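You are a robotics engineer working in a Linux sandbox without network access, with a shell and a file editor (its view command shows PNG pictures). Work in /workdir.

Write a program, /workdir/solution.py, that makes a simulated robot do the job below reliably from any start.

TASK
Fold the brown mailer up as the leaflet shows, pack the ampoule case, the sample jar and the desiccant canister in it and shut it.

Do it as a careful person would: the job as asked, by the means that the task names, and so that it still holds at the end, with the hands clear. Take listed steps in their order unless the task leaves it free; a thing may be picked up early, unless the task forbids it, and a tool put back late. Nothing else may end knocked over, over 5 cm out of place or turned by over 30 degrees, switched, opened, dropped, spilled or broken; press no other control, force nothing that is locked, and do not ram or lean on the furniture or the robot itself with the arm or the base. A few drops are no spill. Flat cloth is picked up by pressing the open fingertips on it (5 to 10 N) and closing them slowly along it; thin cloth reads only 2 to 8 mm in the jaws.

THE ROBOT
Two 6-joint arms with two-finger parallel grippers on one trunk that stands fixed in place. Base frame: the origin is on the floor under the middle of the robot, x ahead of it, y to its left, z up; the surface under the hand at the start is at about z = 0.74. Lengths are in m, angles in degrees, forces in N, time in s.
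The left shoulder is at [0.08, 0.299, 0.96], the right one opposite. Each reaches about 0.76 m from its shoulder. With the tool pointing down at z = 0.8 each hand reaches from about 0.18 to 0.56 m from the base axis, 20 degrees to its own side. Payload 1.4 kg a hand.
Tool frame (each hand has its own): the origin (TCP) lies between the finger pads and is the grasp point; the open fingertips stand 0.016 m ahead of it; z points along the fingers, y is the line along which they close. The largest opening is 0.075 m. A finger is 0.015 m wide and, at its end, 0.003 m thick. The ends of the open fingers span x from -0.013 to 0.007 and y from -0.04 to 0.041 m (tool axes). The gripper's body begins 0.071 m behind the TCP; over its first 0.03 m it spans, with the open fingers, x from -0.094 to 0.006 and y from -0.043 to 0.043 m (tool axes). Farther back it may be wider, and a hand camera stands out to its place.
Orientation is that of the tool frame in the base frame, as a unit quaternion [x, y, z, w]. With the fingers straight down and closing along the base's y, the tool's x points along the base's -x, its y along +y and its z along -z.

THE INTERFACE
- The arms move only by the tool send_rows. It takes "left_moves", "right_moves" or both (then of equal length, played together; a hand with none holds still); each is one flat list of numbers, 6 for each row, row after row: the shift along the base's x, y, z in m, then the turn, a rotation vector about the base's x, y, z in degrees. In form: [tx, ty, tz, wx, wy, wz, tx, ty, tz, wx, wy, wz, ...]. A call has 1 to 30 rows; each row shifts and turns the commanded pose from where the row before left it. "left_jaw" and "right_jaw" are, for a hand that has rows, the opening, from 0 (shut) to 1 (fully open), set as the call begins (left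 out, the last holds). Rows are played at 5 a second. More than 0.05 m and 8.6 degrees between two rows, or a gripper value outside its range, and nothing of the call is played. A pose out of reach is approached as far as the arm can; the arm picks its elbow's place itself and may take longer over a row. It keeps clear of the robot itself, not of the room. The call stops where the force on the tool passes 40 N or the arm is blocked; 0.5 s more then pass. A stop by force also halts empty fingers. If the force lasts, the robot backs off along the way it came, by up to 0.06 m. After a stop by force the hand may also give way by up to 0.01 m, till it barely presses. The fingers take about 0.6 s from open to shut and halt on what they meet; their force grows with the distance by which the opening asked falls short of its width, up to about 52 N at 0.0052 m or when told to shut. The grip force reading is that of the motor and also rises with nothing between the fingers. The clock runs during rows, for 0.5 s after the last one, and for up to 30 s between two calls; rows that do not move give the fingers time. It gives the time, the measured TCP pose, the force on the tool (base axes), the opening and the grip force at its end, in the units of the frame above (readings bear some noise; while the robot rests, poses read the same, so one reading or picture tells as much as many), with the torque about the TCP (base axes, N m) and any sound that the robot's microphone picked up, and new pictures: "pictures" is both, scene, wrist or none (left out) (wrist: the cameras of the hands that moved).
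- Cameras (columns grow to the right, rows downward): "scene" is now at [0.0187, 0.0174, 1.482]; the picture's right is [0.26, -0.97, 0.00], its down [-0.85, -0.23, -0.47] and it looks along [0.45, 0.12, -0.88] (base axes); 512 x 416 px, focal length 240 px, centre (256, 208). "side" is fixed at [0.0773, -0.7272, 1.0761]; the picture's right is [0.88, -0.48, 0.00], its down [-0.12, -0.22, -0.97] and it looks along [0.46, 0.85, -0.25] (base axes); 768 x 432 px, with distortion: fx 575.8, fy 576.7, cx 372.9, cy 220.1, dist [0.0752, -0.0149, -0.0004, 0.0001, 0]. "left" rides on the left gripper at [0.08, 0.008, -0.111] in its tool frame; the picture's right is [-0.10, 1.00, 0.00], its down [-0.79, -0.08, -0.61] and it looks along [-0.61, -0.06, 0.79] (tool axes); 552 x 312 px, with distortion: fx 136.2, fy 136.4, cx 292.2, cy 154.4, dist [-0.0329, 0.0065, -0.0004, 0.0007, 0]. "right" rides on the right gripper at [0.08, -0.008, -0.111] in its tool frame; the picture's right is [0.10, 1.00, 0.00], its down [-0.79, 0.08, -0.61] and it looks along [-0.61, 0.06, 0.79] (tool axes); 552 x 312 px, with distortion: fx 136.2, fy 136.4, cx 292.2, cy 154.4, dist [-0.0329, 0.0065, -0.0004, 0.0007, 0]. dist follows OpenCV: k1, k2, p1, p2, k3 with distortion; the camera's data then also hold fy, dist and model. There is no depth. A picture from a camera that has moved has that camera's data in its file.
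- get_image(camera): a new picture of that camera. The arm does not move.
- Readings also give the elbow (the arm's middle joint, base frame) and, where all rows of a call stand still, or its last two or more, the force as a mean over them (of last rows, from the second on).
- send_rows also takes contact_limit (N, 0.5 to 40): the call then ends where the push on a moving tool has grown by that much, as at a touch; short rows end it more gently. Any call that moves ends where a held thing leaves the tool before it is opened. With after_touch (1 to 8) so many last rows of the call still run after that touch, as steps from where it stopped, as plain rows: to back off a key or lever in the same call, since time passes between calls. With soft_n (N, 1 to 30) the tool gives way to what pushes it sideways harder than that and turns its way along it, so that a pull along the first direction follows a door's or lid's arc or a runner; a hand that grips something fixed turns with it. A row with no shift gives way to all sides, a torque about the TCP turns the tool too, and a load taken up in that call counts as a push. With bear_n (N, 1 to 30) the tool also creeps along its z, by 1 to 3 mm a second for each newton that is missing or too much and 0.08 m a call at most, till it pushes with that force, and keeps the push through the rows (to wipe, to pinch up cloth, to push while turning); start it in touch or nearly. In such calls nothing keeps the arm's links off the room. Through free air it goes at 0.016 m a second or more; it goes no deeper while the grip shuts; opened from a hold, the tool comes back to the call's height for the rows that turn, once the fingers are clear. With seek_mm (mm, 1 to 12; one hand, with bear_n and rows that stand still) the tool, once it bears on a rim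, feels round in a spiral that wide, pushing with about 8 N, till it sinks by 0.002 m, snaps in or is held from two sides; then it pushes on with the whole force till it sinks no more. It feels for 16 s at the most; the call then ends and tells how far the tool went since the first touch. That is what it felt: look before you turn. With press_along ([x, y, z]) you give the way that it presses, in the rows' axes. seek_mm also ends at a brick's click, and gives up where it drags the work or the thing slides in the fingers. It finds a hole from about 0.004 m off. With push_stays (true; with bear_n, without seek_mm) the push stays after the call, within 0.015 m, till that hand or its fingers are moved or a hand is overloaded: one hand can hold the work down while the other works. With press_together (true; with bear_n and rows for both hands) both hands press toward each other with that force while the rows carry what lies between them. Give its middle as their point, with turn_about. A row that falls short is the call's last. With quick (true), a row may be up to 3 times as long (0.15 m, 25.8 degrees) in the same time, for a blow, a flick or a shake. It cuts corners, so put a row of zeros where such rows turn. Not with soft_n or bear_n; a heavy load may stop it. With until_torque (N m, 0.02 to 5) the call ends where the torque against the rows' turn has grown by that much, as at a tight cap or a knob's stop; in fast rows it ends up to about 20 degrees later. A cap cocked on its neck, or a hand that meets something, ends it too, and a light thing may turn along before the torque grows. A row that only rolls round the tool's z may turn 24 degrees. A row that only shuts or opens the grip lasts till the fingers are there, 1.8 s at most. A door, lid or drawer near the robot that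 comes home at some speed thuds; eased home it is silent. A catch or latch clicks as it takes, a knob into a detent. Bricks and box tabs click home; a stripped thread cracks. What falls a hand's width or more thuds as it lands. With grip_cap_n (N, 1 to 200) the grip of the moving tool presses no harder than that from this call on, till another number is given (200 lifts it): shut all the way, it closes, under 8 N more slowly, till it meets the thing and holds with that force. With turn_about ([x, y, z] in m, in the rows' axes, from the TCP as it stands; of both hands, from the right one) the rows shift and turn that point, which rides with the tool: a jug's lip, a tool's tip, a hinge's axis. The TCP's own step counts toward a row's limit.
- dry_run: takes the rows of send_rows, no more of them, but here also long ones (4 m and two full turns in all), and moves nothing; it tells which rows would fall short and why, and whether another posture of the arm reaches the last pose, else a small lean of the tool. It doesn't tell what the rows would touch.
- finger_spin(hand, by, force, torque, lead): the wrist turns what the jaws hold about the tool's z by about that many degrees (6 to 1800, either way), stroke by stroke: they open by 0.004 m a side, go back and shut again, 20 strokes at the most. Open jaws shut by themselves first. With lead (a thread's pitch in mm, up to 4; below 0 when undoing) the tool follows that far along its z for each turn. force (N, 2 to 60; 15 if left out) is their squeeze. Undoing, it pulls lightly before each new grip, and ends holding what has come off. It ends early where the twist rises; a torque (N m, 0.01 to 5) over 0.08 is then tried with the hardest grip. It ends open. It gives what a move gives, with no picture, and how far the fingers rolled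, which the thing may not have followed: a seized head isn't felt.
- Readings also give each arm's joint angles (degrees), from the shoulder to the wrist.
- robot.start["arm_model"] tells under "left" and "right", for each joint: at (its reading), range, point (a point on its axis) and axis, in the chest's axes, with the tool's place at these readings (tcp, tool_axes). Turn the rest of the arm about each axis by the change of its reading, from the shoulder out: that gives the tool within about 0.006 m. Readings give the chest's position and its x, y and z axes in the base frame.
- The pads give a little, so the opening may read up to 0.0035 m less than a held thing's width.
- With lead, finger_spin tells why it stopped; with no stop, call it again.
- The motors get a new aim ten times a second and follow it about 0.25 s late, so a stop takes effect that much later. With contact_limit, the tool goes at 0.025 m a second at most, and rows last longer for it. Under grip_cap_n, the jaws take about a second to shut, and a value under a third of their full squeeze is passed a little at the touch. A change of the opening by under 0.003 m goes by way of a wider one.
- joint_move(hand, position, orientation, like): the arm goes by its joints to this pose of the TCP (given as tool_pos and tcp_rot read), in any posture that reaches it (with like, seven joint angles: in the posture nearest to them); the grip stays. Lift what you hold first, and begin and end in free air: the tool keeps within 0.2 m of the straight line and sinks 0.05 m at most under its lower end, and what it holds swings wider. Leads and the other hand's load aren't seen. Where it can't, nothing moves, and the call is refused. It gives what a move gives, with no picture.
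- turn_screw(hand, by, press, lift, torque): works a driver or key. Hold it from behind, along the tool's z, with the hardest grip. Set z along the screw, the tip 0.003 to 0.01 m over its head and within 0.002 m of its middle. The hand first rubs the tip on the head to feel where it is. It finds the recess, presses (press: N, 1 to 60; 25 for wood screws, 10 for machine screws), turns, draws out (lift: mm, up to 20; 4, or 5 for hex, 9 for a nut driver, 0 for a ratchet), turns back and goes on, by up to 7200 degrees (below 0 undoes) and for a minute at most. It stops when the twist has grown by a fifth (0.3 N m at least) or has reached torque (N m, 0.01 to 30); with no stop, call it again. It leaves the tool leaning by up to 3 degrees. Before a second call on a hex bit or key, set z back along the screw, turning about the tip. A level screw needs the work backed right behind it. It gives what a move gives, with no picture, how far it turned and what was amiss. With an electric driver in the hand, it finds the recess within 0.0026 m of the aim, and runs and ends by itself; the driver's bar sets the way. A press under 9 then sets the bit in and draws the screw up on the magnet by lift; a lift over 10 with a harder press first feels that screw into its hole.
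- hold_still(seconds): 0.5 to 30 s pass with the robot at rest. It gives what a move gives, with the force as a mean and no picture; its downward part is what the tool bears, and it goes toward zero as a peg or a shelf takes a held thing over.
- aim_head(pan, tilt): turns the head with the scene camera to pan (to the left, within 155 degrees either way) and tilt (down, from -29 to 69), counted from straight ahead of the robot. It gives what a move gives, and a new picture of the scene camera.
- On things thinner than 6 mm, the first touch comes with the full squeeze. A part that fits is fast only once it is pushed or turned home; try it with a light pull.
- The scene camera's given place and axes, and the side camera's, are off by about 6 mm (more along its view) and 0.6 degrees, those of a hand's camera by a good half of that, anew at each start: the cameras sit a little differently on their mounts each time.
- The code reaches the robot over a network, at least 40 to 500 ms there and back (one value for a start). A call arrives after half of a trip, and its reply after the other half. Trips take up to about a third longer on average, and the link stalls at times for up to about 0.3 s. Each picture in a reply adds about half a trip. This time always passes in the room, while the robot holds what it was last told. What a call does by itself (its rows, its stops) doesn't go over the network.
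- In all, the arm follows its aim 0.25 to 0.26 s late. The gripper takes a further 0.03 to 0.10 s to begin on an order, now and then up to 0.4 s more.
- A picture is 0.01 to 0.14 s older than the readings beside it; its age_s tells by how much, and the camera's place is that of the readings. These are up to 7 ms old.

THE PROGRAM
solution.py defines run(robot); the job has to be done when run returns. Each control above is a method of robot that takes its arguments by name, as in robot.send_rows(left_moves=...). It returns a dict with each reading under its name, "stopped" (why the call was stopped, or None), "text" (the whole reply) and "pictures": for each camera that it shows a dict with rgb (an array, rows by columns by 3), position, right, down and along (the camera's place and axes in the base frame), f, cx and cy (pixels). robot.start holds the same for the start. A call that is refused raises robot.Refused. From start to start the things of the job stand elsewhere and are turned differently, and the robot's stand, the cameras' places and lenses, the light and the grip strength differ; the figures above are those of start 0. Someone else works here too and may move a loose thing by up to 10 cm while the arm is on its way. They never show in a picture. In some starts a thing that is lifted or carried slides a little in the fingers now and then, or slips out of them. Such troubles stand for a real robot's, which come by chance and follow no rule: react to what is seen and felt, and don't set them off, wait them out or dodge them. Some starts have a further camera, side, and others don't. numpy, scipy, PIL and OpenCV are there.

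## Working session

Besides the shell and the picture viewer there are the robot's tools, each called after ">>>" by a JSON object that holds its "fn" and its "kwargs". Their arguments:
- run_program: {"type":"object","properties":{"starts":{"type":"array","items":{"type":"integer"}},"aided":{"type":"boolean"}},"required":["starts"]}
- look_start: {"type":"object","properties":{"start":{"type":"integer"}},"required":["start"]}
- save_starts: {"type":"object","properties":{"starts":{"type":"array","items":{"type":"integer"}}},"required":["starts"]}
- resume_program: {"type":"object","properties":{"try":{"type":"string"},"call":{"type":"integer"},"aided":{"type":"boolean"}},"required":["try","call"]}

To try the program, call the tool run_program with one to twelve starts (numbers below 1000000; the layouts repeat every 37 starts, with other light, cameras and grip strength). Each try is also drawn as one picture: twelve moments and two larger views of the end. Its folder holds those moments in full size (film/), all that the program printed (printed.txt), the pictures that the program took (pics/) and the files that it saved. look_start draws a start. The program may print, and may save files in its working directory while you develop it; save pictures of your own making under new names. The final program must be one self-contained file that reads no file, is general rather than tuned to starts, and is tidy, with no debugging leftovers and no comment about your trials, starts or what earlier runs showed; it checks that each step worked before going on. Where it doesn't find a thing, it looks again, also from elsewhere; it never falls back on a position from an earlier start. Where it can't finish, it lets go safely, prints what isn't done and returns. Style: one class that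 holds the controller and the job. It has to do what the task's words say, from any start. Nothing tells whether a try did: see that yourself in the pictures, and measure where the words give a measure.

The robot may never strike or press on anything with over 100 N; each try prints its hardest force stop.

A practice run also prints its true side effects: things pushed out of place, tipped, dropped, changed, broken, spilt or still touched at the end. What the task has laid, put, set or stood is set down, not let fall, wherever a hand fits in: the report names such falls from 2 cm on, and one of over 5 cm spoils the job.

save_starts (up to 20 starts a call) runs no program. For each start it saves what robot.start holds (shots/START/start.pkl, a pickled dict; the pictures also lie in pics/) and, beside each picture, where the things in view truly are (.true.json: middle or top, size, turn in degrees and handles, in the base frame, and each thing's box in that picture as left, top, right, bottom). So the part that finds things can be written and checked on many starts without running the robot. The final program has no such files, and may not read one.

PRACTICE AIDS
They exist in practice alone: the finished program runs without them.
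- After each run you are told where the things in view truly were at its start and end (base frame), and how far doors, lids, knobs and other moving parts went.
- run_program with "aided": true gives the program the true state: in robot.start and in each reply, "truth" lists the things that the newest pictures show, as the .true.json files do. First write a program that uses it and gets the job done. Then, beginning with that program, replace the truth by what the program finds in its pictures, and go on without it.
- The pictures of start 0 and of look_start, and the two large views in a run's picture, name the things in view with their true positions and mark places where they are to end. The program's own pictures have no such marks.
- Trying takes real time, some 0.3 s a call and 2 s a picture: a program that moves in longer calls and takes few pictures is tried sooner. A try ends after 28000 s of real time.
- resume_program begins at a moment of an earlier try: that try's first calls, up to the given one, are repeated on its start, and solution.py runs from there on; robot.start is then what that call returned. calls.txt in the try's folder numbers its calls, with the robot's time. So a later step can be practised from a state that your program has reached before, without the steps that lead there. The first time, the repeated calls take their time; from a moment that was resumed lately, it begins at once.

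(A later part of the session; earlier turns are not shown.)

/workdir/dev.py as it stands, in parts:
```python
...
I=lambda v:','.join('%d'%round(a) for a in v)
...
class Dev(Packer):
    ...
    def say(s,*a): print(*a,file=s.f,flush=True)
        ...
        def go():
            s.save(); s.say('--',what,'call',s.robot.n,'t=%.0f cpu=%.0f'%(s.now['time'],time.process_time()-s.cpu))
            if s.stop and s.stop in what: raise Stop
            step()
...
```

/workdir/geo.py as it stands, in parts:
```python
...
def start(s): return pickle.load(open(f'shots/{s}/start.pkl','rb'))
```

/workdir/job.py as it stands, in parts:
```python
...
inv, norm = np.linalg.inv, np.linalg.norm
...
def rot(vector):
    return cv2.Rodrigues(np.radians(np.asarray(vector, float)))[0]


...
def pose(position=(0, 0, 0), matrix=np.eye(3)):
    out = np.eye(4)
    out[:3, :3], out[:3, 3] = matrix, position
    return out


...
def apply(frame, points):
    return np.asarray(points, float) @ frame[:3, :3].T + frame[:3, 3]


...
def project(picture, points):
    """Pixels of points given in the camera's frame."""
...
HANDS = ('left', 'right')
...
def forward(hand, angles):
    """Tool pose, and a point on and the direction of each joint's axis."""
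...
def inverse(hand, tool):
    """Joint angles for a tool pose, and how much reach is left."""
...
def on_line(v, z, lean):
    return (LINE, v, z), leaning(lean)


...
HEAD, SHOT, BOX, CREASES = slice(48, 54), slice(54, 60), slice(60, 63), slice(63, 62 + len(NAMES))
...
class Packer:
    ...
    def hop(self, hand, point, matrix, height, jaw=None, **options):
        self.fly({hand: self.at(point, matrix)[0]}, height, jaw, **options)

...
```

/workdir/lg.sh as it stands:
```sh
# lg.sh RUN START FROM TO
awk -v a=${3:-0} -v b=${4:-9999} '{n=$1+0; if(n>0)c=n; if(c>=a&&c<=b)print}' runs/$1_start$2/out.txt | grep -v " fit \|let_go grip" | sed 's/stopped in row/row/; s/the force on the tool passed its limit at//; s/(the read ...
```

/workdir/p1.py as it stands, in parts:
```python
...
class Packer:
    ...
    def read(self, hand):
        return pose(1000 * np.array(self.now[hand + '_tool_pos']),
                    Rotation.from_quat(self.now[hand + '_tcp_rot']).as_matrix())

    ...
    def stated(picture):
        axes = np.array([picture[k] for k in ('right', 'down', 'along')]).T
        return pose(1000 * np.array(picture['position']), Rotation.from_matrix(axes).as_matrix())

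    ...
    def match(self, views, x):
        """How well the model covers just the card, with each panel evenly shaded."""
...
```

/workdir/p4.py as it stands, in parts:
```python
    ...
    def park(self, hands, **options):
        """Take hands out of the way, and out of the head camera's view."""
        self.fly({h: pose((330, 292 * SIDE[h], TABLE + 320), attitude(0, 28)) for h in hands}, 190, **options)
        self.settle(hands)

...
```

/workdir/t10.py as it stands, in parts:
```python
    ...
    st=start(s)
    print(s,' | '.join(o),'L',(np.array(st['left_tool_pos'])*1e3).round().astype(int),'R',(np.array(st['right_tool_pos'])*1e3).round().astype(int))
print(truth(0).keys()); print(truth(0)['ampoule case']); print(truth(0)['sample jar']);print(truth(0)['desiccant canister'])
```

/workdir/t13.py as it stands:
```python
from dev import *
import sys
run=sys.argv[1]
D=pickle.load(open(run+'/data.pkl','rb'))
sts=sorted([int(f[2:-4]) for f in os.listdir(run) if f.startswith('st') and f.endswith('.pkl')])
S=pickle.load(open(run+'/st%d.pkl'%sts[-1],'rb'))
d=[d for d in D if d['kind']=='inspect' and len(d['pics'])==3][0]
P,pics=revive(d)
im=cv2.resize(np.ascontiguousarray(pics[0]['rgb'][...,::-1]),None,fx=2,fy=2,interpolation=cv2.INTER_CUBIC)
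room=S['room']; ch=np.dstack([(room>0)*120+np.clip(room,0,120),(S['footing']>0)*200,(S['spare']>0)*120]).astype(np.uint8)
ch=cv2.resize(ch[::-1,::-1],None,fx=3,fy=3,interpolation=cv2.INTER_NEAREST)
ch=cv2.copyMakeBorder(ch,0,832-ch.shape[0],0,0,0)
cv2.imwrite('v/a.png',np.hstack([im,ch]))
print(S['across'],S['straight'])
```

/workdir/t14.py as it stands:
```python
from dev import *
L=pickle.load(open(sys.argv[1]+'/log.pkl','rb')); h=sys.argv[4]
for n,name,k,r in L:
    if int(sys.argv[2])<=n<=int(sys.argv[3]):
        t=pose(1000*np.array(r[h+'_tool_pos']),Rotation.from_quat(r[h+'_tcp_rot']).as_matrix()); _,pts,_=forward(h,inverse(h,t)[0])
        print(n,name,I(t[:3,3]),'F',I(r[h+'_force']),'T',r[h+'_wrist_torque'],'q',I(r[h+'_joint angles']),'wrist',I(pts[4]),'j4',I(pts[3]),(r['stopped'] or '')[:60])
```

```bash
cd /workdir; grep -n "^--\|^==\|^END" runs/064_start0/out.txt | cut -d: -f2 | tr '\n' ';'; echo; a=$(grep -m1 "locking the right" runs/064_start0/out.txt | sed 's/.*call \([0-9]*\).*/\1/'); W=190 sh lg.sh 064 0 $a $((a+45))
```

```text
== stage 0 call 0 t=0;== stage 1 call 6 t=20;-- setting the ampoule case aside call 6 t=20 cpu=9;== stage 2 call 17 t=53;-- laying out the blank call 17 t=53 cpu=13;-- laying out the blank call 26 t=76 cpu=18;-- laying out the blank call 34 t=97 cpu=21;-- laying out the blank call 40 t=112 cpu=24;== stage 3 call 46 t=127;-- the front wall call 46 t=127 cpu=26;-- the front wall call 59 t=161 cpu=30;-- the back wall call 75 t=204 cpu=34;-- the back wall call 91 t=232 cpu=40;== stage 4 call 111 t=286;-- turning the mailer call 111 t=286 cpu=45;== stage 5 call 119 t=315;-- the right ears call 119 t=315 cpu=47;-- the left ears call 145 t=368 cpu=49;-- the right side call 171 t=423 cpu=51;-- the left side call 193 t=467 cpu=53;-- turning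 the mailer call 215 t=512 cpu=55;-- locking the right side call 223 t=531 cpu=57;-- locking the right side call 252 t=587 cpu=60;-- locking the right side call 280 t=641 cpu=63;END call 313 t=706 cpu=67 ;
223 SEE 426,55,-90 err 5,2,0 s:264/278/329 l:173/195/326 r:190/229/329 0.8s 
-- locking the right side call 223 t=531 cpu=57
225 hold_floor L -43,-2,13 e-1,-2,0 F0,-1,1 
226 hold_floor L -44,-2,4 e-2,-2,-2 F0,0,-14 
228 roll_side R 98,0,98 e-3,0,0 F-1,0,1 back=87 Rbe=89 Rinn=5 Rout=84 Rrim=6
229 roll_side R 100,0,93 e-4,0,2 F-1,0,0 g19 Rbe=90 Rout=89 Rrim=5
230 roll_side R 107,0,86 e-5,0,2 F-1,1,0 g38 
231 roll_side R 112,0,83 e-4,0,2 F-1,1,-1 g56 Rout=90
232 roll_side R 68,0,45 e0,0,-3 F-2,0,-2 g56 Rinn=10 Rrim=86
233 roll_side R 71,0,26 e0,0,-2 F-1,0,-3 g48 Rinn=28 Rrim=100
234 roll_side R 78,0,20 e2,0,1 F0,0,-2 g37 Rinn=48 Rrim=98
235 lock_side R 83,2,11 e1,2,1 F0,0,-3 g36 Rbe=89 Rfe=89 Rinn=58 Rout=89
236 lock_side grip 8.6 Rbe=90 Rfe=90 Rinn=110 Rout=90 Rrim=70
237 lock_side R 91,3,14 e1,3,10 F4,1,-21 g9 Rinn=109 Rrim=72
238 lock_side R 89,0,10 e-1,0,-4 F0,0,0 g9 Rinn=108
239 lock_side grip 13.7 Rinn=109 Rrim=69
240 lock_side R 87,0,11 e-1,0,-2 F0,0,0 g14 
241 lock_side grip 8.7 Rinn=110 Rrim=70
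242 lock_side R 92,2,15 e2,2,11 F4,1,-23 g9 Rinn=108 Rrim=72
243 lock_side R 89,0,12 e-1,0,-4 F0,0,0 g9 
244 lock_side grip 13.5 Rinn=104 Rrim=75
245 lock_side R 86,0,12 e-1,0,-1 F0,0,-1 g14 Rrim=76
246 lock_side grip 9.0 Rinn=103 Rrim=78
247    heard: click, click
247 lock_side R 93,1,11 e3,1,7 F4,1,-24 g9 Rinn=99 Rrim=81 M=422,53,-90/0
248 lock_side R 88,1,10 e-2,1,0 F0,0,-1 g8 
249 lock_side grip 30.1 Rinn=98
251 leave_floor L -42,-3,94 e0,1,-1 F0,0,0 
252 SEE 428,55,-90 err 6,2,0 Rout=90(90) s:274/306/355 l:211/233/333 r:176/226/349 2.1s 
-- locking the right side call 252 t=587 cpu=60
254 hold_floor L -43,0,12 e-1,0,-1 F0,0,1 
255 hold_floor L -42,0,4 e0,0,-2 F-1,-1,-13 
257 roll_side R 66,-4,57 e1,-4,-3 F-4,1,0 g75 
258 roll_side R 69,-5,38 e1,-5,-10 F-1,0,-1 g56 
259 roll_side R 74,-5,18 e3,-5,-10 F0,0,-1 g50 Rrim=82
260 roll_side R 83,-5,11 e6,-5,-9 F0,0,0 g38 
261 lock_side R 84,-4,6 e2,-4,-4 F-1,1,-3 g36 
262 lock_side grip 8.7 Rinn=99
263 lock_side R 91,-2,8 e1,-2,4 F5,1,-19 g9 
264 lock_side R 89,-5,4 e-1,-5,-4 F0,1,-1 g9 
265 lock_side grip 13.7 Rinn=97
266 lock_side R 87,-3,10 e-1,-3,-3 F0,1,0 g14 
267 lock_side grip 8.8 Rinn=98 Rrim=83
268 lock_side R 92,-1,13 e2,-1,9 F4,1,-22 g9 
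```

```bash
cd /workdir && for s in 3 32 12 23; do echo "#### $s"; a=$(grep -m1 "locking the right" runs/064_start$s/out.txt | sed 's/.*call \([0-9]*\).*/\1/'); W=120 sh lg.sh 064 $s $a $((a+62)) | grep "lock_side\|heard\|SEE\|STOP\|^--" | sed 's/lock_side //' | head -34; done
```

```text
#### 3
223 SEE 434,56,-89 err -10,2,0 Lfe=93(90) Lbe=87(87) front=90(90) back=90(89) lid=-49 Lout=26(26) s:290/299/323 l:205/22
-- locking the right side call 223 t=551 cpu=52
235 R 80,-1,12 e-2,-1,2 F0,0,-2 g36 Rinn=54
236 grip 16.3 Rinn=100 Rrim=72
237    heard: click, click
237 R 89,-2,4 e-1,-2,0 F5,0,-16 g10 back=89 Rinn=96 Rrim=84
238 R 89,-3,4 e-1,-3,0 F0,0,0 g9 
239 grip 30.1 Rinn=95
242 SEE 436,55,-89 err -9,1,0 Rout=90(90) s:313/340/362 l:214/229/339 r:212/228/350 1.3s 
-- locking the right side call 242 t=592 cpu=54
251 R 86,-6,4 e4,-6,-6 F0,1,-1 g36 
252 grip 9.0 Rinn=95 Rrim=86
253 R 89,-7,4 e-1,-7,0 F5,1,-17 g8 
254 R 89,-6,5 e-1,-6,1 F0,2,-1 g8 
255 grip 13.6 Rinn=94 Rrim=85
256 R 87,-5,9 e0,-5,-4 F0,1,0 g14 
257 grip 8.9 Rrim=86 M=446,54,-89/0
258 R 89,-5,9 e-1,-5,5 F5,1,-20 g9 M=446,53,-89/0
259 R 89,-4,11 e-1,-4,2 F0,1,-1 g9 
260 grip 13.7 Rinn=93
261 R 87,-3,13 e-1,-3,0 F0,1,-1 g14 
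262 grip 8.8 Rinn=94
263 R 89,-4,11 e-1,-4,7 F5,1,-23 g9 Rrim=87
264 R 88,-3,13 e-2,-3,2 F0,1,-1 g9 
265 grip 14.0 Rinn=93
266 R 86,-2,16 e-2,-2,3 F0,1,-1 g14 
267 grip 29.8 
270 SEE 437,55,-89 err -9,2,0 Rout=89(90) Rrim=50(87) Rinn=100(93) s:306/340/366 l:217/228/332 r:211/228/351 2.4s 
-- locking the left side call 270 t=649 cpu=57
282 L -81,-1,8 e1,-1,-2 F-1,0,-2 g36 Linn=57
283 grip 8.6 Linn=111 Lrim=69
284 L -90,-3,5 e0,-3,1 F-5,1,-18 g9 
285 L -88,-2,7 e1,-2,1 F0,1,-2 g9 M=447,53,-89/0
#### 32
197 SEE 436,59,-95 err -8,0,0 Lfe=90(90) Lbe=87(86) front=89(90) back=90(89) lid=-44 Lout=26(26) s:286/293/332 l:196/207
-- locking the right side call 197 t=559 cpu=46
209 R 78,0,10 e-3,0,0 F1,0,-1 g36 Rinn=54 M=444,58,-95/0
210 grip 8.6 Rinn=110 Rrim=70 M=444,59,-95/0
211 R 89,-3,8 e-1,-3,4 F5,1,-17 g8 M=444,58,-95/0
212 R 89,-2,10 e-1,-2,2 F0,0,-1 g8 
213 grip 13.6 Rinn=109 Rrim=69
214 R 88,-2,12 e0,-2,-1 F0,0,1 g14 
215 grip 9.1 Rinn=110 Rrim=70
216 R 89,-2,9 e-1,-2,5 F5,1,-20 g9 Rinn=106 Rrim=74
217 R 88,-1,12 e-1,-1,3 F0,0,-1 g9 Rinn=105 Rrim=76
218 grip 13.8 Rinn=103
219 R 86,-1,15 e-1,-1,2 F0,0,0 g14 
220 grip 8.8 Rrim=78
221    heard: click, click
221 R 89,-3,9 e-1,-3,5 F5,1,-23 g9 Rinn=100 Rrim=80
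222 R 89,0,14 e-1,0,5 F-1,1,-2 g9 
223 grip 29.8 Rinn=99
226 SEE 438,58,-94 err -7,0,1 Rout=90(90) s:274/292/334 l:261/263/366 r:135/159/294 1.8s 
-- locking the right side call 226 t=628 cpu=48
235 R 86,-5,4 e4,-5,-6 F0,0,0 g36 
236 grip 8.8 Rinn=100 Rrim=81
237 R 89,-6,2 e-1,-6,-2 F6,1,-16 g9 
238 R 90,-3,5 e0,-3,3 F0,1,-2 g9 
239 grip 13.8 Rinn=98
240 R 87,-4,9 e-1,-4,-4 F1,0,2 g14 
241 grip 8.8 Rinn=99
242 R 88,-5,6 e-1,-5,2 F6,1,-19 g9 
243 R 89,-4,9 e-1,-4,3 F0,1,-1 g9 
244 grip 14.1 Rinn=98
245 R 88,-3,11 e0,-3,-2 F0,0,1 g14 
246 grip 8.8 Rrim=82
247 R 88,-4,8 e-1,-4,4 F5,1,-22 g9 
248 R 89,-3,11 e-1,-3,3 F0,1,-1 g9 M=445,57,-95/0
#### 12
216 SEE 459,-31,-90 err -2,6,-1 Lfe=97(90) Lbe=87(87) front=77(78) back=90(90) lid=-48 Lout=26(25) s:289/298/324 l:156/1
-- locking the right side call 216 t=498 cpu=46
228 R 83,-2,8 e1,-2,-2 F0,0,-2 g35 front=82 Rbe=92 Rfe=89 Rinn=77 Rout=88
229 grip 9.0 Rbe=90 Rfe=90 Rinn=112 Rout=90 Rrim=68
230 R 93,-3,4 e3,-3,0 F5,0,-17 g9 Rinn=111 Rrim=69
231 R 90,-4,5 e0,-4,1 F0,1,-1 g9 Rinn=112 Rrim=68
232 grip 13.9 Rfe=89 Rinn=108
233 R 88,-4,8 e1,-4,-5 F0,0,1 g14 Rfe=90 Rrim=67
234 grip 8.7 Rinn=111 Rrim=69
235 R 92,-3,7 e3,-3,3 F5,1,-20 g9 Rinn=109 Rrim=71
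236 R 90,-3,8 e1,-3,1 F0,1,-2 g9 
237 grip 13.9 Rfe=89 Rinn=107 Rrim=68 M=461,-38,-89/0
238 R 88,-2,10 e1,-2,-3 F0,0,1 g14 
239 grip 8.7 Rfe=90 Rinn=111 Rrim=69
240 R 92,-2,8 e2,-2,4 F5,1,-23 g9 Rinn=109 Rrim=71
241 R 90,-2,9 e1,-2,1 F0,1,-1 g9 Rinn=108 Rrim=72
242 grip 13.9 Rrim=71
243 R 88,-2,12 e0,-2,-1 F0,0,0 g14 Rfe=89 Rinn=107 Rrim=67
244 grip 30.0 Rbe=89 Rinn=99 Rout=89 Rrim=65
247 SEE 460,-32,-89 err -2,6,0 Rout=50(52) Rrim=89(42) Rinn=9(66) s:298/306/331 l:178/202/288 r:107/126/273 2.5s 
-- locking the right side call 247 t=557 cpu=49
256 R 82,-4,6 e0,-4,-4 F0,0,-1 g36 Rinn=96 Rout=88 Rrim=57
257 grip 8.7 Rbe=90 Rfe=90 Rinn=112 Rout=90 Rrim=68
258 R 92,-4,4 e2,-4,0 F5,1,-18 g9 
259 R 91,-5,5 e1,-5,1 F0,2,-2 g9 
260 grip 14.2 Rinn=108 Rrim=67
261 R 88,-4,7 e0,-4,-6 F0,0,1 g14 
262 grip 8.8 Rinn=112 Rrim=69
263 R 92,-3,5 e2,-3,1 F5,1,-20 g9 Rinn=111
264 R 90,-4,7 e0,-4,2 F0,2,-2 g9 Rinn=110 Rrim=70
265 grip 13.8 Rinn=107 Rrim=68
266 R 88,-2,8 e0,-2,-5 F0,0,1 g14 Rinn=108
267 grip 8.7 Rinn=111 Rrim=69
268 R 92,-2,6 e2,-2,2 F5,1,-22 g9 
#### 23
217 SEE 454,-32,-90 err -2,3,0 Lfe=97(90) Lbe=88(87) front=78(78) back=90(89) lid=-46 Lout=26(26) s:290/302/324 l:169/17
-- locking the right side call 217 t=553 cpu=49
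229 R 82,-2,6 e0,-2,-4 F0,0,0 g36 Rbe=92 Rinn=74 Rrim=80
230 grip 8.8 Rbe=90 Rfe=90 Rinn=112 Rout=90 Rrim=68
231 R 92,-2,5 e2,-2,1 F5,0,-17 g9 
232 R 91,-3,4 e1,-3,-1 F0,1,-1 g9 
233 grip 13.8 Rinn=108
234 R 88,-3,6 e0,-3,-7 F1,-1,3 g14 
235 grip 8.6 Rinn=110 Rrim=70
236 R 92,-3,7 e2,-3,3 F5,0,-19 g9 
237 R 90,-4,7 e0,-4,0 F0,1,-1 g9 
238 grip 13.5 Rinn=109 Rrim=69
239 R 88,-1,9 e0,-1,-4 F0,0,1 g14 Rfe=89 Rinn=107 Rrim=68 M=457,-36,-90/0
240 grip 8.6 Rfe=90 Rinn=110 Rrim=70
241 R 93,-2,6 e3,-2,2 F5,0,-22 g9 Rinn=109 Rrim=72
242 R 90,-1,9 e0,-1,3 F0,1,-2 g9 Rinn=108
243 grip 13.9 Rinn=107
244 R 89,-3,9 e2,-3,-4 F0,0,1 g14 
245 grip 29.6 
248 SEE 456,-33,-90 err -1,3,0 Rout=89(90) Rrim=66(72) Rinn=16(107) s:323/332/353 l:205/225/326 r:110/132/298 4.0s 
-- locking the right side call 248 t=619 cpu=54
257 R 82,-4,4 e0,-4,-6 F0,0,0 g36 Rbe=89 Rinn=95 Rout=88 Rrim=59
258 grip 8.7 Rbe=90 Rfe=90 Rinn=111 Rout=90 Rrim=69
259 R 92,-3,5 e2,-3,1 F5,0,-17 g9 
260 R 90,-5,4 e0,-5,-1 F0,1,0 g9 
261 grip 13.8 Rfe=89 Rinn=106
262 R 88,-4,6 e0,-4,-7 F1,0,2 g14 Rfe=90 Rinn=107
263 grip 8.9 Rinn=110 Rrim=70 M=458,-37,-90/0
264 R 92,-4,6 e2,-4,2 F5,0,-19 g9 Rinn=109 Rrim=71
265 R 90,-4,6 e0,-4,0 F0,1,0 g9 
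266 grip 13.8 Rinn=108
267 R 89,-2,8 e1,-2,-5 F0,0,2 g14 
268 grip 8.7 Rinn=110 Rrim=70
269 R 92,-3,7 e2,-3,3 F5,0,-22 g9 Rinn=109 Rrim=71
```

```bash
cd /workdir
a=$(grep -m1 "the right side call" runs/064_start23/out.txt | sed 's/.*call \([0-9]*\).*/\1/'); W=150 sh lg.sh 064 23 $a 217; for s in 0 3 12; do echo "## $s"; grep -B4 -A1 "STOP.*left hand" runs/064_start$s/out.txt | cut -c1-130 | head -12; done
```

```text
173 SEE 442,-31,-90 err -3,3,1 Lfe=100(94) Lbe=97(95) front=82(83) back=70(71) lid=-46 Lout=1(0) s:326/329/343 l:217/229/289 r:197/201/287 2.0s 
-- the right side call 173 t=454 cpu=46
175 hold_floor L -43,1,13 e-1,1,0 F0,0,0 
176 hold_floor L -42,0,5 e0,0,-1 F0,0,-15 
178 square_ear R 89,-33,33 e-1,-1,0 F0,0,0 g34 
179 square_ear/pinch grip 2.1 Rfe=90
180 square_ear R 91,-27,29 e1,-1,1 F0,0,-2 g2 front=93
181 square_ear R 90,-29,31 e0,-1,1 F0,1,-1 g2 front=90
182 leave_ear grip 24.2 Rfe=86
185 square_ear R 91,35,38 e1,0,0 F0,0,0 g34 
186 square_ear/pinch grip 2.0 Rbe=90
187 square_ear R 89,22,28 e-1,-1,0 F0,0,-2 g2 back=93
188 square_ear R 91,23,28 e1,-1,-1 F0,-1,1 g2 back=90
189 leave_floor L -42,-3,93 e0,1,-2 F0,0,0 
191 crease_side R 114,24,20 e1,1,0 F-1,0,-2 g2 back=92 Rbe=88 Rfe=87 Rout=55 M=450,-72,-93/55
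192 crease_side R 90,24,29 e0,0,-1 F0,-1,-1 g2 back=90 Rbe=87 Rfe=86 Rout=26 M=450,-32,-93/0
193 leave_ear grip 24.2 
195 SEE 448,-30,-93 err -2,2,0 Rfe=76(86) Rbe=77(87) front=105(90) back=90(90) lid=-47 Rout=26(26) s:300/305/327 l:226/232/323 r:157/187/321 1.4s 
-- the left side call 195 t=504 cpu=47
197 hold_floor R 42,-1,12 e0,-1,-1 F1,-1,1 
198 hold_floor R 42,0,6 e0,0,0 F0,-1,-15 
200 square_ear L -90,-21,22 e0,1,0 F0,0,0 g34 
201 square_ear/pinch grip 2.0 Lfe=90
202 square_ear L -91,-25,28 e-1,1,0 F0,0,-2 g2 front=79 M=451,-32,-93/0
203 square_ear L -92,-26,30 e-2,2,0 F1,0,-1 g2 front=76
204 leave_ear grip 24.2 front=78
207 square_ear L -91,25,31 e-1,1,1 F1,1,-1 g34 Rfe=85
208 square_ear/pinch grip 1.9 Lbe=90
209 square_ear L -91,23,28 e-1,0,0 F1,1,-3 g2 back=93
210 square_ear L -93,24,28 e-3,0,-1 F0,-1,1 g2 back=90
211 leave_floor R 44,-4,92 e2,0,-3 F0,-1,1 
213 crease_side L -113,24,19 e0,1,0 F0,-1,-1 g2 back=91 Lbe=88 Lout=54 Lrim=1 lid=-45 M=456,3,-91/54
214 crease_side L -91,25,28 e-1,1,-1 F0,0,-1 g2 back=89 Lbe=87 Lout=26 M=456,-35,-90/0
215 leave_ear grip 24.2 
217 look_at_ears/stand_by L -171,-8,127 e-1,-1,-3 F0,0,1 g24 R 176,7,128 e1,-1,-2 F0,0,1 Rout=24 Rrim=0
217 SEE 454,-32,-90 err -2,3,0 Lfe=97(90) Lbe=88(87) front=78(78) back=90(89) lid=-46 Lout=26(26) s:290/302/324 l:169/177/299 r:185/188/300 1.4s 
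-- locking the right side call 217 t=553 cpu=49
## 0
77 under_lid/press L 32,-23,2 e2,-1,-1 F0,0,-14 
78 under_lid R 32,250,4 e2,0,-4 F0,0,1 
79 fold_back R 29,53,197 e-1,2,-2 F0,-2,0 back=53 lid=49 tuck=4
80 fold_back R 24,243,74 e-6,15,14 F-2,-12,-9 back=0 lid=26 tuck=3 M=399,106,-176/0
81 STOP fold_back stopped in row 3 (left hand): the force on the tool passed its limit at 40 N (the readings are from after the st
81 fold_back R 23,238,29 e-7,140,11 F0,0,0 back=9 front=95 lid=16 Rbe=1 tuck=-2 M=393,140,-174/0
## 3
85 under_lid/press L 30,-20,5 e0,2,1 F0,0,-16 
86 under_lid R 34,249,7 e4,-1,-1 F0,1,1 
87 fold_back R 28,52,197 e-2,1,-2 F1,0,1 back=51 lid=52 tuck=4
88 fold_back R 32,227,65 e2,-1,5 F0,-1,-3 back=11 lid=23 tuck=1 M=384,83,178/0
89 STOP fold_back stopped in row 6 (left hand): the force on the tool passed its limit at 40 N (the readings are from after the st
89 fold_back R 23,158,36 e-7,60,18 F0,0,0 back=10 front=95 Lfe=-42 Rfe=-42 M=384,113,180/0
## 12
61 under_lid/press L 31,-20,4 e1,2,1 F0,0,-14 
62 under_lid R 33,250,6 e3,0,-2 F-1,0,0 
63 fold_back R 29,52,197 e-1,1,-3 F0,-1,1 back=54 lid=49 tuck=4
64 fold_back R 25,245,61 e-5,17,1 F-1,-11,-5 back=0 lid=23 tuck=2 M=453,-19,169/0
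65 STOP fold_back stopped in row 2 (left hand): the force on the tool passed its limit at 40 N (the readings are from after the st
66 fold_back L 34,-35,3 e4,-13,0 F0,2,-15 back=9 front=95 lid=16 tuck=-2 M=456,6,171/0
67 STOP fold_back stopped in row 7 (left hand): the force on the tool passed its limit at 40 N (the readings are from after the st
67 fold_back R 18,146,28 e-12,48,10 F0,0,0 lid=22 tuck=1 M=460,25,171/0
```

```bash
cd /workdir && grep -n "STOP\|^--\|^!!" runs/064_start16/out.txt | cut -c1-110 | head -14; a=$(grep -m1 "STOP.*blocked" runs/064_start16/out.txt | cut -d' ' -f1); W=140 sh lg.sh 064 16 $((a-3)) $((a+2)); python3 t14.py runs/064_start16 $((a-1)) $a right | cut -c1-170; echo; grep -B3 -A2 "STOP.*blocked" runs/064_start23/out.txt | cut -c1-140; for s in 32 23 0; do echo "## $s"; grep "fold_back R" runs/064_start$s/out.txt | cut -c1-110; done
```

```text
20:-- setting the ampoule case aside call 6 t=21 cpu=9
30:-- setting the desiccant canister aside call 16 t=50 cpu=12
42:-- laying out the blank call 27 t=78 cpu=16
44:30 STOP drag stopped in row 29 (right hand): the force on the tool passed its limit at 40 N (the readings a
46:!! Setback with laying out the blank: stopped in row 29 (right hand): the force on the tool passed its limi
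53:-- laying out the blank call 40 t=104 cpu=20
54:42 STOP drag stopped in row 5 (right hand): the force on the tool passed its limit at 40 N (the readings ar
62:-- laying out the blank call 52 t=129 cpu=23
68:-- laying out the blank call 58 t=144 cpu=25
74:-- the front wall call 63 t=157 cpu=27
84:-- the front wall call 73 t=187 cpu=30
85:75 STOP fold_front/press stopped in row 10 (right hand): the arm was blocked (hand on something outside); t
87:!! Setback with the front wall: stopped in row 10 (right hand): the arm was blocked (hand on something outs
95:-- the front wall call 85 t=208 cpu=33
72 crease_front/release L 31,-70,34 e1,2,0 F0,0,-2 front=16 Lout=0 lid=12 Rout=0 M=444,179,177/0
73 SEE 444,175,177 err 0,-4,0 front=18(16) lid=14(12) back=-1 Lfe=-1(0) Rfe=-2(0) s:280/284/285 l:209/227/284 r:148/152/267 2.1s 
-- the front wall call 73 t=187 cpu=30
75 STOP fold_front/press row 10 (right hand): the arm was blocked (hand on something outside)
75 fold_front/press R 34,16,6 e4,0,1 F0,0,0 M=443,180,177/0
!! Setback with the front wall: row 10 (right hand): the arm was blocked (hand on something outside)
76 let_go L 30,-131,41 e0,0,0 F0,0,0 R 34,16,6 e0,0,0 F0,0,0 
74 send_rows 404,128,832 F 1,1,2 T [-0.11, 0.06, -0.06] q 39,50,0,83,10,57,52 wrist 440,3,945 j4 406,-24,1004 
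75 send_rows 400,162,766 F -2,-2,2 T [0.12, 0.0, 0.02] q 41,63,0,76,1,56,54 wrist 441,34,874 j4 406,3,931 stopped in row 10 (right hand): the arm was blocked (hand on

44 lift_end R 31,271,1 e1,1,1 F0,-9,-2 
45 lift_end R 30,220,113 e0,5,-6 F1,-8,-3 back=3 lid=43 tuck=6
46 lift_end R 31,286,25 e1,3,0 F0,-1,0 back=0 lid=17 tuck=1
47 STOP under_lid stopped in row 9 (right hand): the arm was blocked; the commanded pose is now the measured one
47 under_lid R 30,285,17 e0,35,9 F0,0,0 M=442,-21,176/0
!! Setback with the front wall: stopped in row 9 (right hand): the arm was blocked; the commanded pose is now the measured one
--
57 SEE 440,-19,176 err -2,2,0 front=-1(0) lid=17(17) back=0(-0) Lfe=1(0) Rfe=1(0) s:286/288/289 l:197/198/283 r:166/169/268 2.5s 
-- the front wall call 57 t=151 cpu=24
59 under_lid/press L 31,-72,3 e1,0,-1 F0,0,-20 
60 STOP under_lid stopped in row 4 (right hand): the arm was blocked; the commanded pose is now the measured one
60 under_lid R 31,282,26 e1,32,18 F0,0,0 M=442,-22,176/0
!! Setback with the front wall: stopped in row 4 (right hand): the arm was blocked; the commanded pose is now the measured one
## 32
61 fold_back R 28,53,196 e-2,2,-3 F0,-1,1 back=67 lid=31 tuck=3 M=403,100,-176/0
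62 fold_back R 31,226,58 e1,-2,-2 F0,1,1 back=28 lid=14 tuck=1
63 fold_back R 27,98,19 e-3,0,1 F0,0,0 back=38 lid=16 M=403,101,-176/0
74 fold_back R 31,286,57 e1,-4,-3 F1,2,2 back=90
## 23
97 fold_back R 29,52,196 e-1,0,-4 F1,0,1 back=56 lid=46 tuck=3
98 fold_back R 31,229,58 e1,1,-2 F0,-1,0 back=22 lid=21 tuck=1
99 fold_back R 31,99,15 e1,1,-3 F0,0,0 back=32 lid=26
110 fold_back R 30,290,58 e0,0,-2 F0,0,0 back=91
## 0
79 fold_back R 29,53,197 e-1,2,-2 F0,-2,0 back=53 lid=49 tuck=4
80 fold_back R 24,243,74 e-6,15,14 F-2,-12,-9 back=0 lid=26 tuck=3 M=399,106,-176/0
81 fold_back R 23,238,29 e-7,140,11 F0,0,0 back=9 front=95 lid=16 Rbe=1 tuck=-2 M=393,140,-174/0
95 fold_back R 31,52,195 e1,1,-4 F1,0,0 back=55 lid=48 tuck=3
96 fold_back R 31,228,59 e1,0,-1 F0,1,1 back=22 lid=22 tuck=1
97 fold_back R 27,99,19 e-3,1,1 F0,-1,0 back=32 Lbe=1 lid=28
109 fold_back R 30,286,60 e0,-4,0 F0,2,1 back=91
```

```bash
cd /workdir && python3 t14.py runs/064_start23 45 62 right | grep -v "^5[0-6]\|^4[89]" | cut -c1-150; python3 - <<'E'
import pickle,sys
sys.path.insert(0,'/workdir')
from dev import *
for run,ns in(('064_start23',(47,60)),('064_start16',(75,))):
  L=pickle.load(open('runs/%s/log.pkl'%run,'rb')); prev=None
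  for n,name,k,r in L:
    if n in ns:
        print(r['text'][:420].replace('\n',' | '))
        rows=np.array(k['right_moves']).reshape(-1,6); t=pose(1000*np.array(prev['right_tool_pos']),Rotation.from_quat(prev['right_tcp_rot']).as_matrix())
        for w in rows:
            t=pose(t[:3,3]+1000*w[:3],rot(w[3:])@t[:3,:3]); print('  ',I(t[:3,3]),I(inverse('right',t)[0]))
    prev=r
E
```

```text
45 send_rows 398,-234,868 F -1,-6,0 T [-0.04, -0.04, 0.08] q 10,29,0,94,56,92,13 wrist 439,-230,1035 j4 438,-230,1109 
46 send_rows 393,-304,780 F 0,1,1 T [-0.03, 0.06, -0.05] q 0,35,0,106,37,91,2 wrist 434,-302,947 j4 432,-302,1021 
47 send_rows 390,-315,766 F 1,-1,-1 T [0.0, -0.04, -0.01] q -18,46,0,100,44,53,-20 wrist 425,-419,898 j4 437,-423,971 stopped in row 9 (right hand): t
time: 139.3 | left_tool_pos: [0.4172, 0.0551, 0.7616] | left_tcp_rot: [0.053, 0.965, -0.255, -0.008] | left_force: [0.4, -0.3, 0.6] | left_wrist_torque: [-0.1, 0.0, 0.02] | left_finger_gap: 0.0002 | left_finger_force: 40.4 | left_joint angles: [22.3, 50.6, 0.0, 89.0, 30.7, 61.9, 18.5] | left_elbow: [0.2667, 0.2155, 1.1275] | right_tool_pos: [0.3905, -0.3151, 0.7658] | right_tcp_rot: [0.012, 0.945, 0.326, 0.026] | right_force: [1.2, -0.8, 
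   392,-303,778 -3,35,107,37,84,-1
   393,-305,777 -6,36,106,37,78,-4
   395,-307,778 -9,37,105,38,72,-7
   395,-309,776 -12,39,104,39,66,-10
   394,-311,774 -15,42,103,40,60,-14
   394,-312,772 -17,45,101,43,55,-17
   393,-313,769 -19,48,98,46,49,-21
   393,-314,766 -21,52,95,50,44,-26
   392,-315,763 -23,57,91,55,39,-31
   390,-299,753 -21,57,94,50,39,-28
   396,-290,761 -19,54,96,48,38,-26
   396,-278,762 -17,53,97,45,37,-23
time: 163.0 | left_tool_pos: [0.4156, 0.0558, 0.7615] | left_tcp_rot: [0.053, 0.968, -0.244, -0.005] | left_force: [0.4, -0.2, -0.2] | left_wrist_torque: [-0.07, 0.04, 0.0] | left_finger_gap: 0.0002 | left_finger_force: 40.2 | left_joint angles: [22.8, 50.1, 0.0, 89.5, 30.6, 63.4, 18.9] | left_elbow: [0.2659, 0.2135, 1.1291] | right_tool_pos: [0.3876, -0.3159, 0.7702] | right_tcp_rot: [0.014, 0.893, 0.449, 0.027] | right_force: [-0.1, 0.1
   389,-316,782 -23,53,91,58,40,-32
   389,-314,771 -22,55,91,56,40,-32
   392,-314,759 -22,57,91,55,40,-32
   389,-301,751 -21,57,93,51,40,-29
   395,-292,759 -19,55,95,48,39,-27
   396,-281,759 -17,54,97,46,39,-25
time: 197.0 | left_tool_pos: [0.4211, 0.325, 0.7903] | left_tcp_rot: [0.018, 0.899, -0.438, -0.004] | left_force: [-0.6, -0.6, 0.4] | left_wrist_torque: [0.0, -0.01, 0.01] | left_finger_gap: 0.0 | left_finger_force: 42.9 | left_joint angles: [-20.7, 61.3, 0.0, 72.7, 71.9, 43.2, -34.4] | left_elbow: [0.2934, 0.3905, 1.0868] | right_tool_pos: [0.4005, 0.1621, 0.766] | right_tcp_rot: [0.007, 0.907, 0.422, 0.009] | right_force: [-2.3, -2.4, 2
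   410,148,821 40,54,78,9,59,53
   410,165,806 42,58,74,9,59,55
   409,165,791 42,60,75,7,59,55
   409,165,778 42,62,74,5,59,55
   409,165,771 42,63,74,4,59,55
   400,154,751 42,64,76,5,60,54
   391,143,731 42,65,77,7,61,53
   378,125,700 42,67,78,9,63,52
   363,106,672 42,69,79,11,65,51
   346,85,645 42,71,81,12,66,50Traceback (most recent call last):
  File "/workdir/t14.py", line 5, in <module>
    t=pose(1000*np.array(r[h+'_tool_pos']),Rotation.from_quat(r[h+'_tcp_rot']).as_matrix()); _,pts,_=forward(h,inverse(h,t)[0])
                         ~^^^^^^^^^^^^^^^
KeyError: 'right_tool_pos'
```

```bash
cd /workdir && grep -h -o "the arm was blocked[^;]*" runs/*/calls.txt runs/*/out.txt runs/*/printed.txt 2>/dev/null | sort | uniq -c; python3 - <<'E'
import pickle,sys,glob
sys.path.insert(0,'/workdir')
from dev import *
for f in sorted(glob.glob('runs/06[34]*/log.pkl')):
  L=pickle.load(open(f,'rb'))
  for n,name,k,r in L:
    if 'blocked' in (r.get('stopped') or '') and 'start16' not in f:
        print(f[5:16],n,[l for l in r['text'].split('\n') if not re.match(r'(left|right)_|time|chest|head',l)])
E
```

```text
     20 the arm was blocked
      2 the arm was blocked (arm near the other arm)
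      3 the arm was blocked (forearm on something outside)
      2 the arm was blocked (forearm on the other arm)
     17 the arm was blocked (hand on something outside)
      5 the arm was blocked (hand on the other arm)
063_start0/ 72 ["left joints allow a turn about the tool's z of: [150.0, -90.0]", "right joints allow a turn about the tool's z of: [150.0, -90.0]", 'the right forearm leant on something, up to 18 N', 'stops so far: 2, the hardest at 40 N', 'stopped in row 3 (right hand): the arm was blocked; the commanded pose is now the measured one']
063_start0/ 76 ["left joints allow a turn about the tool's z of: [150.0, -90.0]", "right joints allow a turn about the tool's z of: [160.0, -80.0]", 'the right forearm leant on something, up to 19 N', 'stops so far: 3, the hardest at 40 N', 'stopped in row 3 (right hand): the arm was blocked; the commanded pose is now the measured one']
064_start23 47 ["right joints allow a turn about the tool's z of: [140.0, -100.0]", 'the right forearm leant on something, up to 10 N', 'stops so far: 1', 'stopped in row 9 (right hand): the arm was blocked; the commanded pose is now the measured one']
064_start23 60 ["right joints allow a turn about the tool's z of: [150.0, -80.0]", 'the right forearm leant on something, up to 11 N', 'stops so far: 2', 'stopped in row 4 (right hand): the arm was blocked; the commanded pose is now the measured one']
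```

```bash
cd /workdir && python3 t13.py runs/064_start23 && python3 - <<'E'
import cv2,glob,numpy as np
a=cv2.imread('v/a.png')[:, :1024]; f=sorted(glob.glob('runs/064_start23/film/*.png')); print(f[1:4]); b=cv2.imread(f[2])
a=cv2.resize(a,None,fx=.7,fy=.7,interpolation=cv2.INTER_AREA); b=cv2.resize(b[:,70:570],None,fx=a.shape[0]/b.shape[0],fy=a.shape[0]/b.shape[0])
cv2.imwrite('v/a.png',np.hstack([a,b[:a.shape[0]]]))
E
```

```text
[444 -20 172] [446 -35 -90]
['runs/064_start23/film/01_28s.png', 'runs/064_start23/film/02_69s.png', 'runs/064_start23/film/03_115s.png']
```

View /workdir/v/a.png

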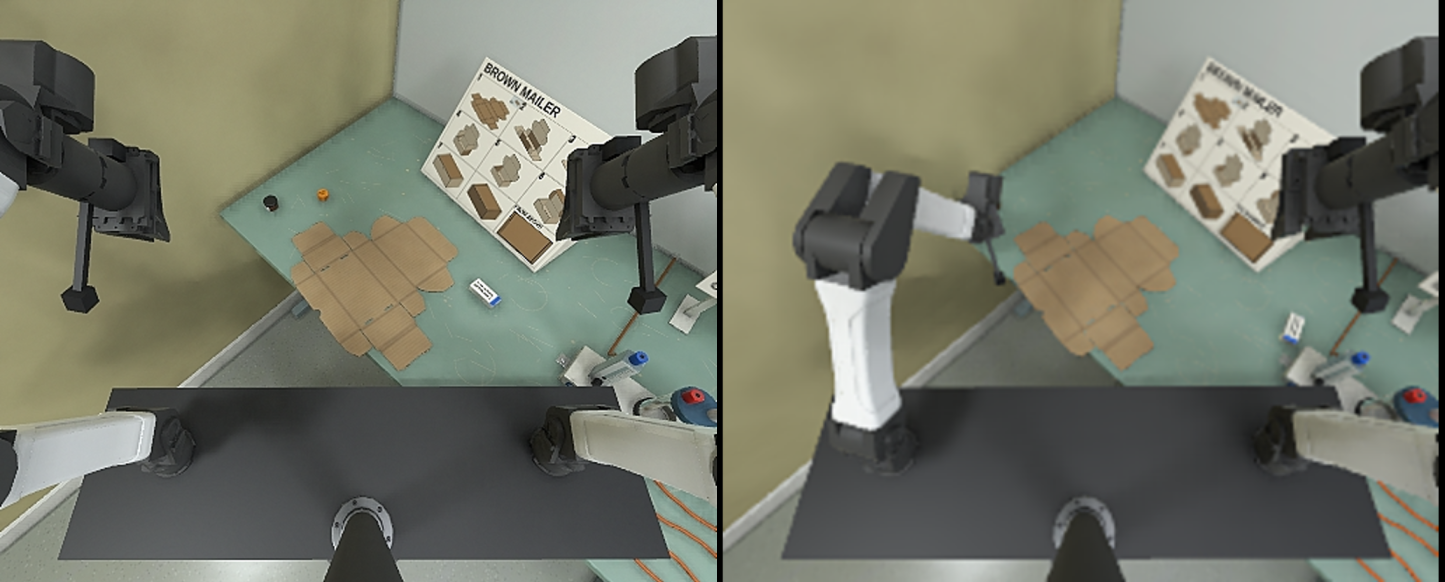

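```bash
cd /workdir && ls shots/23/pics shots/12/pics | grep png; python3 - <<'E'
import cv2,numpy as np,os,pickle
from dev import *
ims=[]
for st,pts in((0,[(484,-385,909),(518,-392,974)]),(23,[(425,-419,898),(437,-423,971)])):
    S=pickle.load(open(f'shots/{st}/start.pkl','rb'))['pictures']
    p=S.get('side') or S['right']; im=np.ascontiguousarray(p['rgb'][...,::-1])
    for q in project(p,apply(inv(Packer.stated(p)),pts)): cv2.circle(im,tuple(int(a) for a in q),5,(255,0,255),2)
    ims.append(cv2.resize(im,(768,432)))
cv2.imwrite('v/a.png',np.hstack(ims))
E
```

```text
000_left.png
000_right.png
000_scene.png
000_side.png
000_left.png
000_right.png
000_scene.png
000_side.png
```

View /workdir/v/a.png

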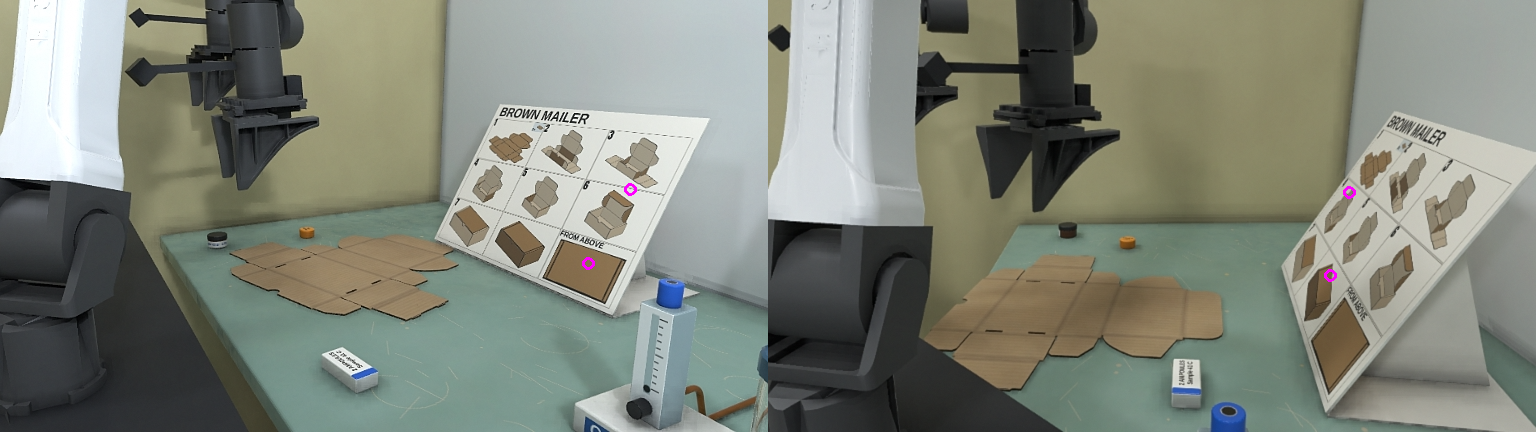

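```bash
cd /workdir && cat > t16.py <<'E'
import glob
from dev import *
for f in sorted(glob.glob('runs/%s*/log.pkl'%sys.argv[1])):
  try: L=pickle.load(open(f,'rb'))
  except Exception: continue
  for e in L:
    r=e[-1]
    if not isinstance(r,dict): continue
    for m in re.findall(r'the (left|right) (\w+ ?\w*) leant on (.*)',r.get('text','')):
        h=m[0]; t=pose(1000*np.array(r[h+'_tool_pos']),Rotation.from_quat(r[h+'_tcp_rot']).as_matrix()); _,pts,_=forward(h,inverse(h,t)[0])
        print(f[5:16],e[0],*m,'q',I(inverse(h,t)[0]),'tcp',I(t[:3,3]),'wrist',I(pts[4]),'j4',I(pts[3]),'elbow',I(pts[2]))
E
python3 t16.py 0 | cut -c1-190 | tail -30; python3 t14.py runs/064_start23 70 74 right | cut -c1-150
```

```text
Traceback (most recent call last):
  File "/workdir/t16.py", line 7, in <module>
    r=e[-1]
      ~^^^^
KeyError: -1
Traceback (most recent call last):
  File "/workdir/t14.py", line 5, in <module>
    t=pose(1000*np.array(r[h+'_tool_pos']),Rotation.from_quat(r[h+'_tcp_rot']).as_matrix()); _,pts,_=forward(h,inverse(h,t)[0])
                         ~^^^^^^^^^^^^^^^
KeyError: 'right_tool_pos'
```

```bash
cd /workdir && sed -i 's/    r=e\[-1\]/    if not isinstance(e,tuple): continue\n    r=e[-1]/' t16.py && sed -i "s/if int(sys.argv\[2\])<=n<=int(sys.argv\[3\]):/if int(sys.argv[2])<=n<=int(sys.argv[3]) and h+'_force' in r:/" t14.py; python3 t16.py 0 | cut -c1-190 | tail -30; python3 t14.py runs/064_start23 70 75 right | cut -c1-150
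```

```text
030_start36 send_rows right forearm something, up to 11 N q -6,44,104,41,35,-11 tcp 387,-205,807 wrist 431,-342,903 j4 442,-343,976 elbow 261,-323,1151
030_start36 send_rows left forearm something, up to 17 N q -12,78,59,77,19,-34 tcp 455,232,769 wrist 497,393,813 j4 537,402,874 elbow 332,358,1014
030_start36 send_rows left forearm something, up to 15 N q -10,77,63,71,19,-30 tcp 453,219,762 wrist 497,379,808 j4 533,386,872 elbow 333,349,1020
031_start36 send_rows right forearm something, up to 21 N q -6,50,104,31,41,-9 tcp 397,-213,753 wrist 437,-339,863 j4 443,-340,937 elbow 281,-323,1130
031_start36 send_rows right forearm something, up to 11 N q 11,34,110,18,36,21 tcp 397,-88,852 wrist 436,-226,946 j4 413,-231,1016 elbow 224,-268,1179
033_start36 send_rows right forearm something, up to 24 N q -12,43,105,48,35,-20 tcp 374,-239,814 wrist 414,-378,908 j4 433,-382,980 elbow 255,-343,1154
033_start36 send_rows right forearm something, up to 24 N q -12,43,105,48,35,-20 tcp 374,-240,814 wrist 414,-378,908 j4 433,-382,980 elbow 255,-343,1154
033_start36 send_rows right forearm something, up to 23 N q -12,43,105,48,35,-20 tcp 374,-240,814 wrist 414,-378,908 j4 433,-382,980 elbow 254,-343,1154
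033_start36 send_rows right forearm something, up to 22 N q -12,43,105,48,35,-20 tcp 374,-240,814 wrist 414,-378,908 j4 433,-382,980 elbow 255,-343,1154
033_start36 send_rows right forearm something, up to 22 N q -12,43,105,48,35,-20 tcp 374,-240,814 wrist 414,-378,908 j4 433,-382,980 elbow 254,-343,1154
033_start36 send_rows right forearm something, up to 22 N q -12,43,105,48,35,-20 tcp 374,-240,814 wrist 414,-378,908 j4 433,-382,980 elbow 254,-343,1154
033_start36 send_rows right forearm something, up to 26 N q -12,43,105,48,35,-20 tcp 374,-240,814 wrist 414,-378,908 j4 433,-382,980 elbow 255,-343,1154
033_start36 send_rows right forearm something, up to 47 N q -12,43,105,48,35,-18 tcp 372,-236,815 wrist 412,-376,907 j4 431,-380,978 elbow 255,-342,1154
033_start36 send_rows right forearm something, up to 45 N q -12,43,105,47,33,-12 tcp 375,-228,822 wrist 413,-373,905 j4 431,-377,977 elbow 255,-341,1154
033_start36 send_rows right forearm something, up to 21 N q -9,42,108,41,32,-8 tcp 375,-210,819 wrist 413,-356,902 j4 427,-358,975 elbow 254,-331,1156
033_start36 send_rows right forearm something, up to 10 N q -8,42,108,40,32,-6 tcp 376,-206,820 wrist 415,-352,902 j4 428,-353,975 elbow 254,-328,1157
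033_start36 send_rows right forearm something, up to 53 N q -8,44,100,62,33,-9 tcp 362,-207,854 wrist 422,-352,923 j4 453,-357,990 elbow 260,-329,1151
033_start36 send_rows right forearm something, up to 7 N q -8,44,101,58,34,-8 tcp 363,-207,845 wrist 420,-352,918 j4 449,-356,986 elbow 260,-329,1151
033_start36 send_rows right forearm something, up to 7 N q -11,39,122,7,33,4 tcp 393,-218,786 wrist 391,-362,881 j4 376,-359,953 elbow 242,-334,1166
054_start36 send_rows left forearm something, up to 6 N q 29,29,118,-2,90,34 tcp 433,65,799 wrist 389,119,956 j4 351,140,1017 elbow 191,228,1190
054_start36 send_rows left forearm something, up to 4 N q 29,29,118,-5,89,34 tcp 444,58,810 wrist 392,119,962 j4 352,141,1020 elbow 189,229,1191
054_start36 send_rows left forearm something, up to 6 N q 29,30,118,-7,88,35 tcp 447,51,808 wrist 393,116,959 j4 352,138,1016 elbow 192,227,1189
063_start0/ 26 right forearm something, up to 5 N q 15,26,94,56,82,-47 tcp 412,-215,883 wrist 428,-202,1054 j4 424,-203,1128 elbow 190,-266,1198
063_start0/ 71 right forearm something, up to 8 N q -11,62,75,70,37,-30 tcp 421,-252,793 wrist 483,-386,882 j4 515,-392,948 elbow 307,-350,1085
063_start0/ 72 right forearm something, up to 18 N q -11,59,74,75,37,-30 tcp 421,-251,822 wrist 484,-385,909 j4 518,-392,974 elbow 301,-348,1096
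063_start0/ 76 right forearm something, up to 19 N q -11,63,64,89,39,-36 tcp 418,-258,840 wrist 495,-388,922 j4 537,-396,983 elbow 309,-350,1081
063_start23 49 right forearm something, up to 7 N q -18,56,97,45,38,-25 tcp 391,-284,749 wrist 423,-421,849 j4 444,-428,919 elbow 286,-375,1109
064_start23 47 right forearm something, up to 10 N q -18,46,100,43,53,-20 tcp 390,-315,766 wrist 425,-419,898 j4 437,-423,971 elbow 261,-366,1142
064_start23 60 right forearm something, up to 11 N q -23,55,92,56,40,-32 tcp 388,-316,770 wrist 421,-451,871 j4 448,-463,939 elbow 278,-391,1111
064_start23 73 right forearm something, up to 7 N q -18,56,96,46,39,-25 tcp 389,-282,749 wrist 424,-418,849 j4 446,-425,919 elbow 287,-374,1108
71 send_rows 388,-319,794 F 3,-3,0 T [0.01, 0.01, 0.05] q -23,52,0,91,61,40,-32 wrist 423,-454,894 j4 450,-466,961 
72 send_rows 388,-319,793 F 0,0,0 T [-0.04, 0.03, 0.01] q -23,52,0,91,61,40,-32 wrist 422,-455,892 j4 450,-467,960 
73 send_rows 389,-282,749 F 3,-3,-2 T [-0.05, 0.02, 0.08] q -18,56,0,96,46,39,-25 wrist 424,-418,849 j4 446,-425,919 
74 send_rows 410,-50,1010 F -3,-2,0 T [-0.01, -0.02, 0.03] q 16,20,0,91,40,41,31 wrist 440,-189,1108 j4 407,-199,1173 
75 send_rows 389,-315,803 F -2,4,2 T [0.05, -0.06, -0.02] q -23,50,0,92,61,40,-32 wrist 423,-451,904 j4 450,-462,972 
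```

```bash
cd /workdir && cat > exp.py <<'E'
from dev import *
STATE=None
class Exp(Dev):
    def work(s):
        s.park(HANDS); s.x[BOX]=(442,-22,176); ims=[]
        s.hop('right',*on_line(285,60,55),120,jaw=0)
        for i,(v,z) in enumerate(((285,50),(285,15),(300,40))):
            try: s.go('right',[on_line(v,z,55)],8,rest=2,again=0)
            except RuntimeError as e: s.say(e)
            s.say([l for l in s.now['text'].split('\n') if 'leant' in l],I(s.read('right')[:3,3]))
        for c in('side','scene','right'): cv2.imwrite('x_%s.png'%c,s.robot.get_image(camera=c)['pictures'][c]['rgb'][...,::-1])
E
```

```text
(no output)
```

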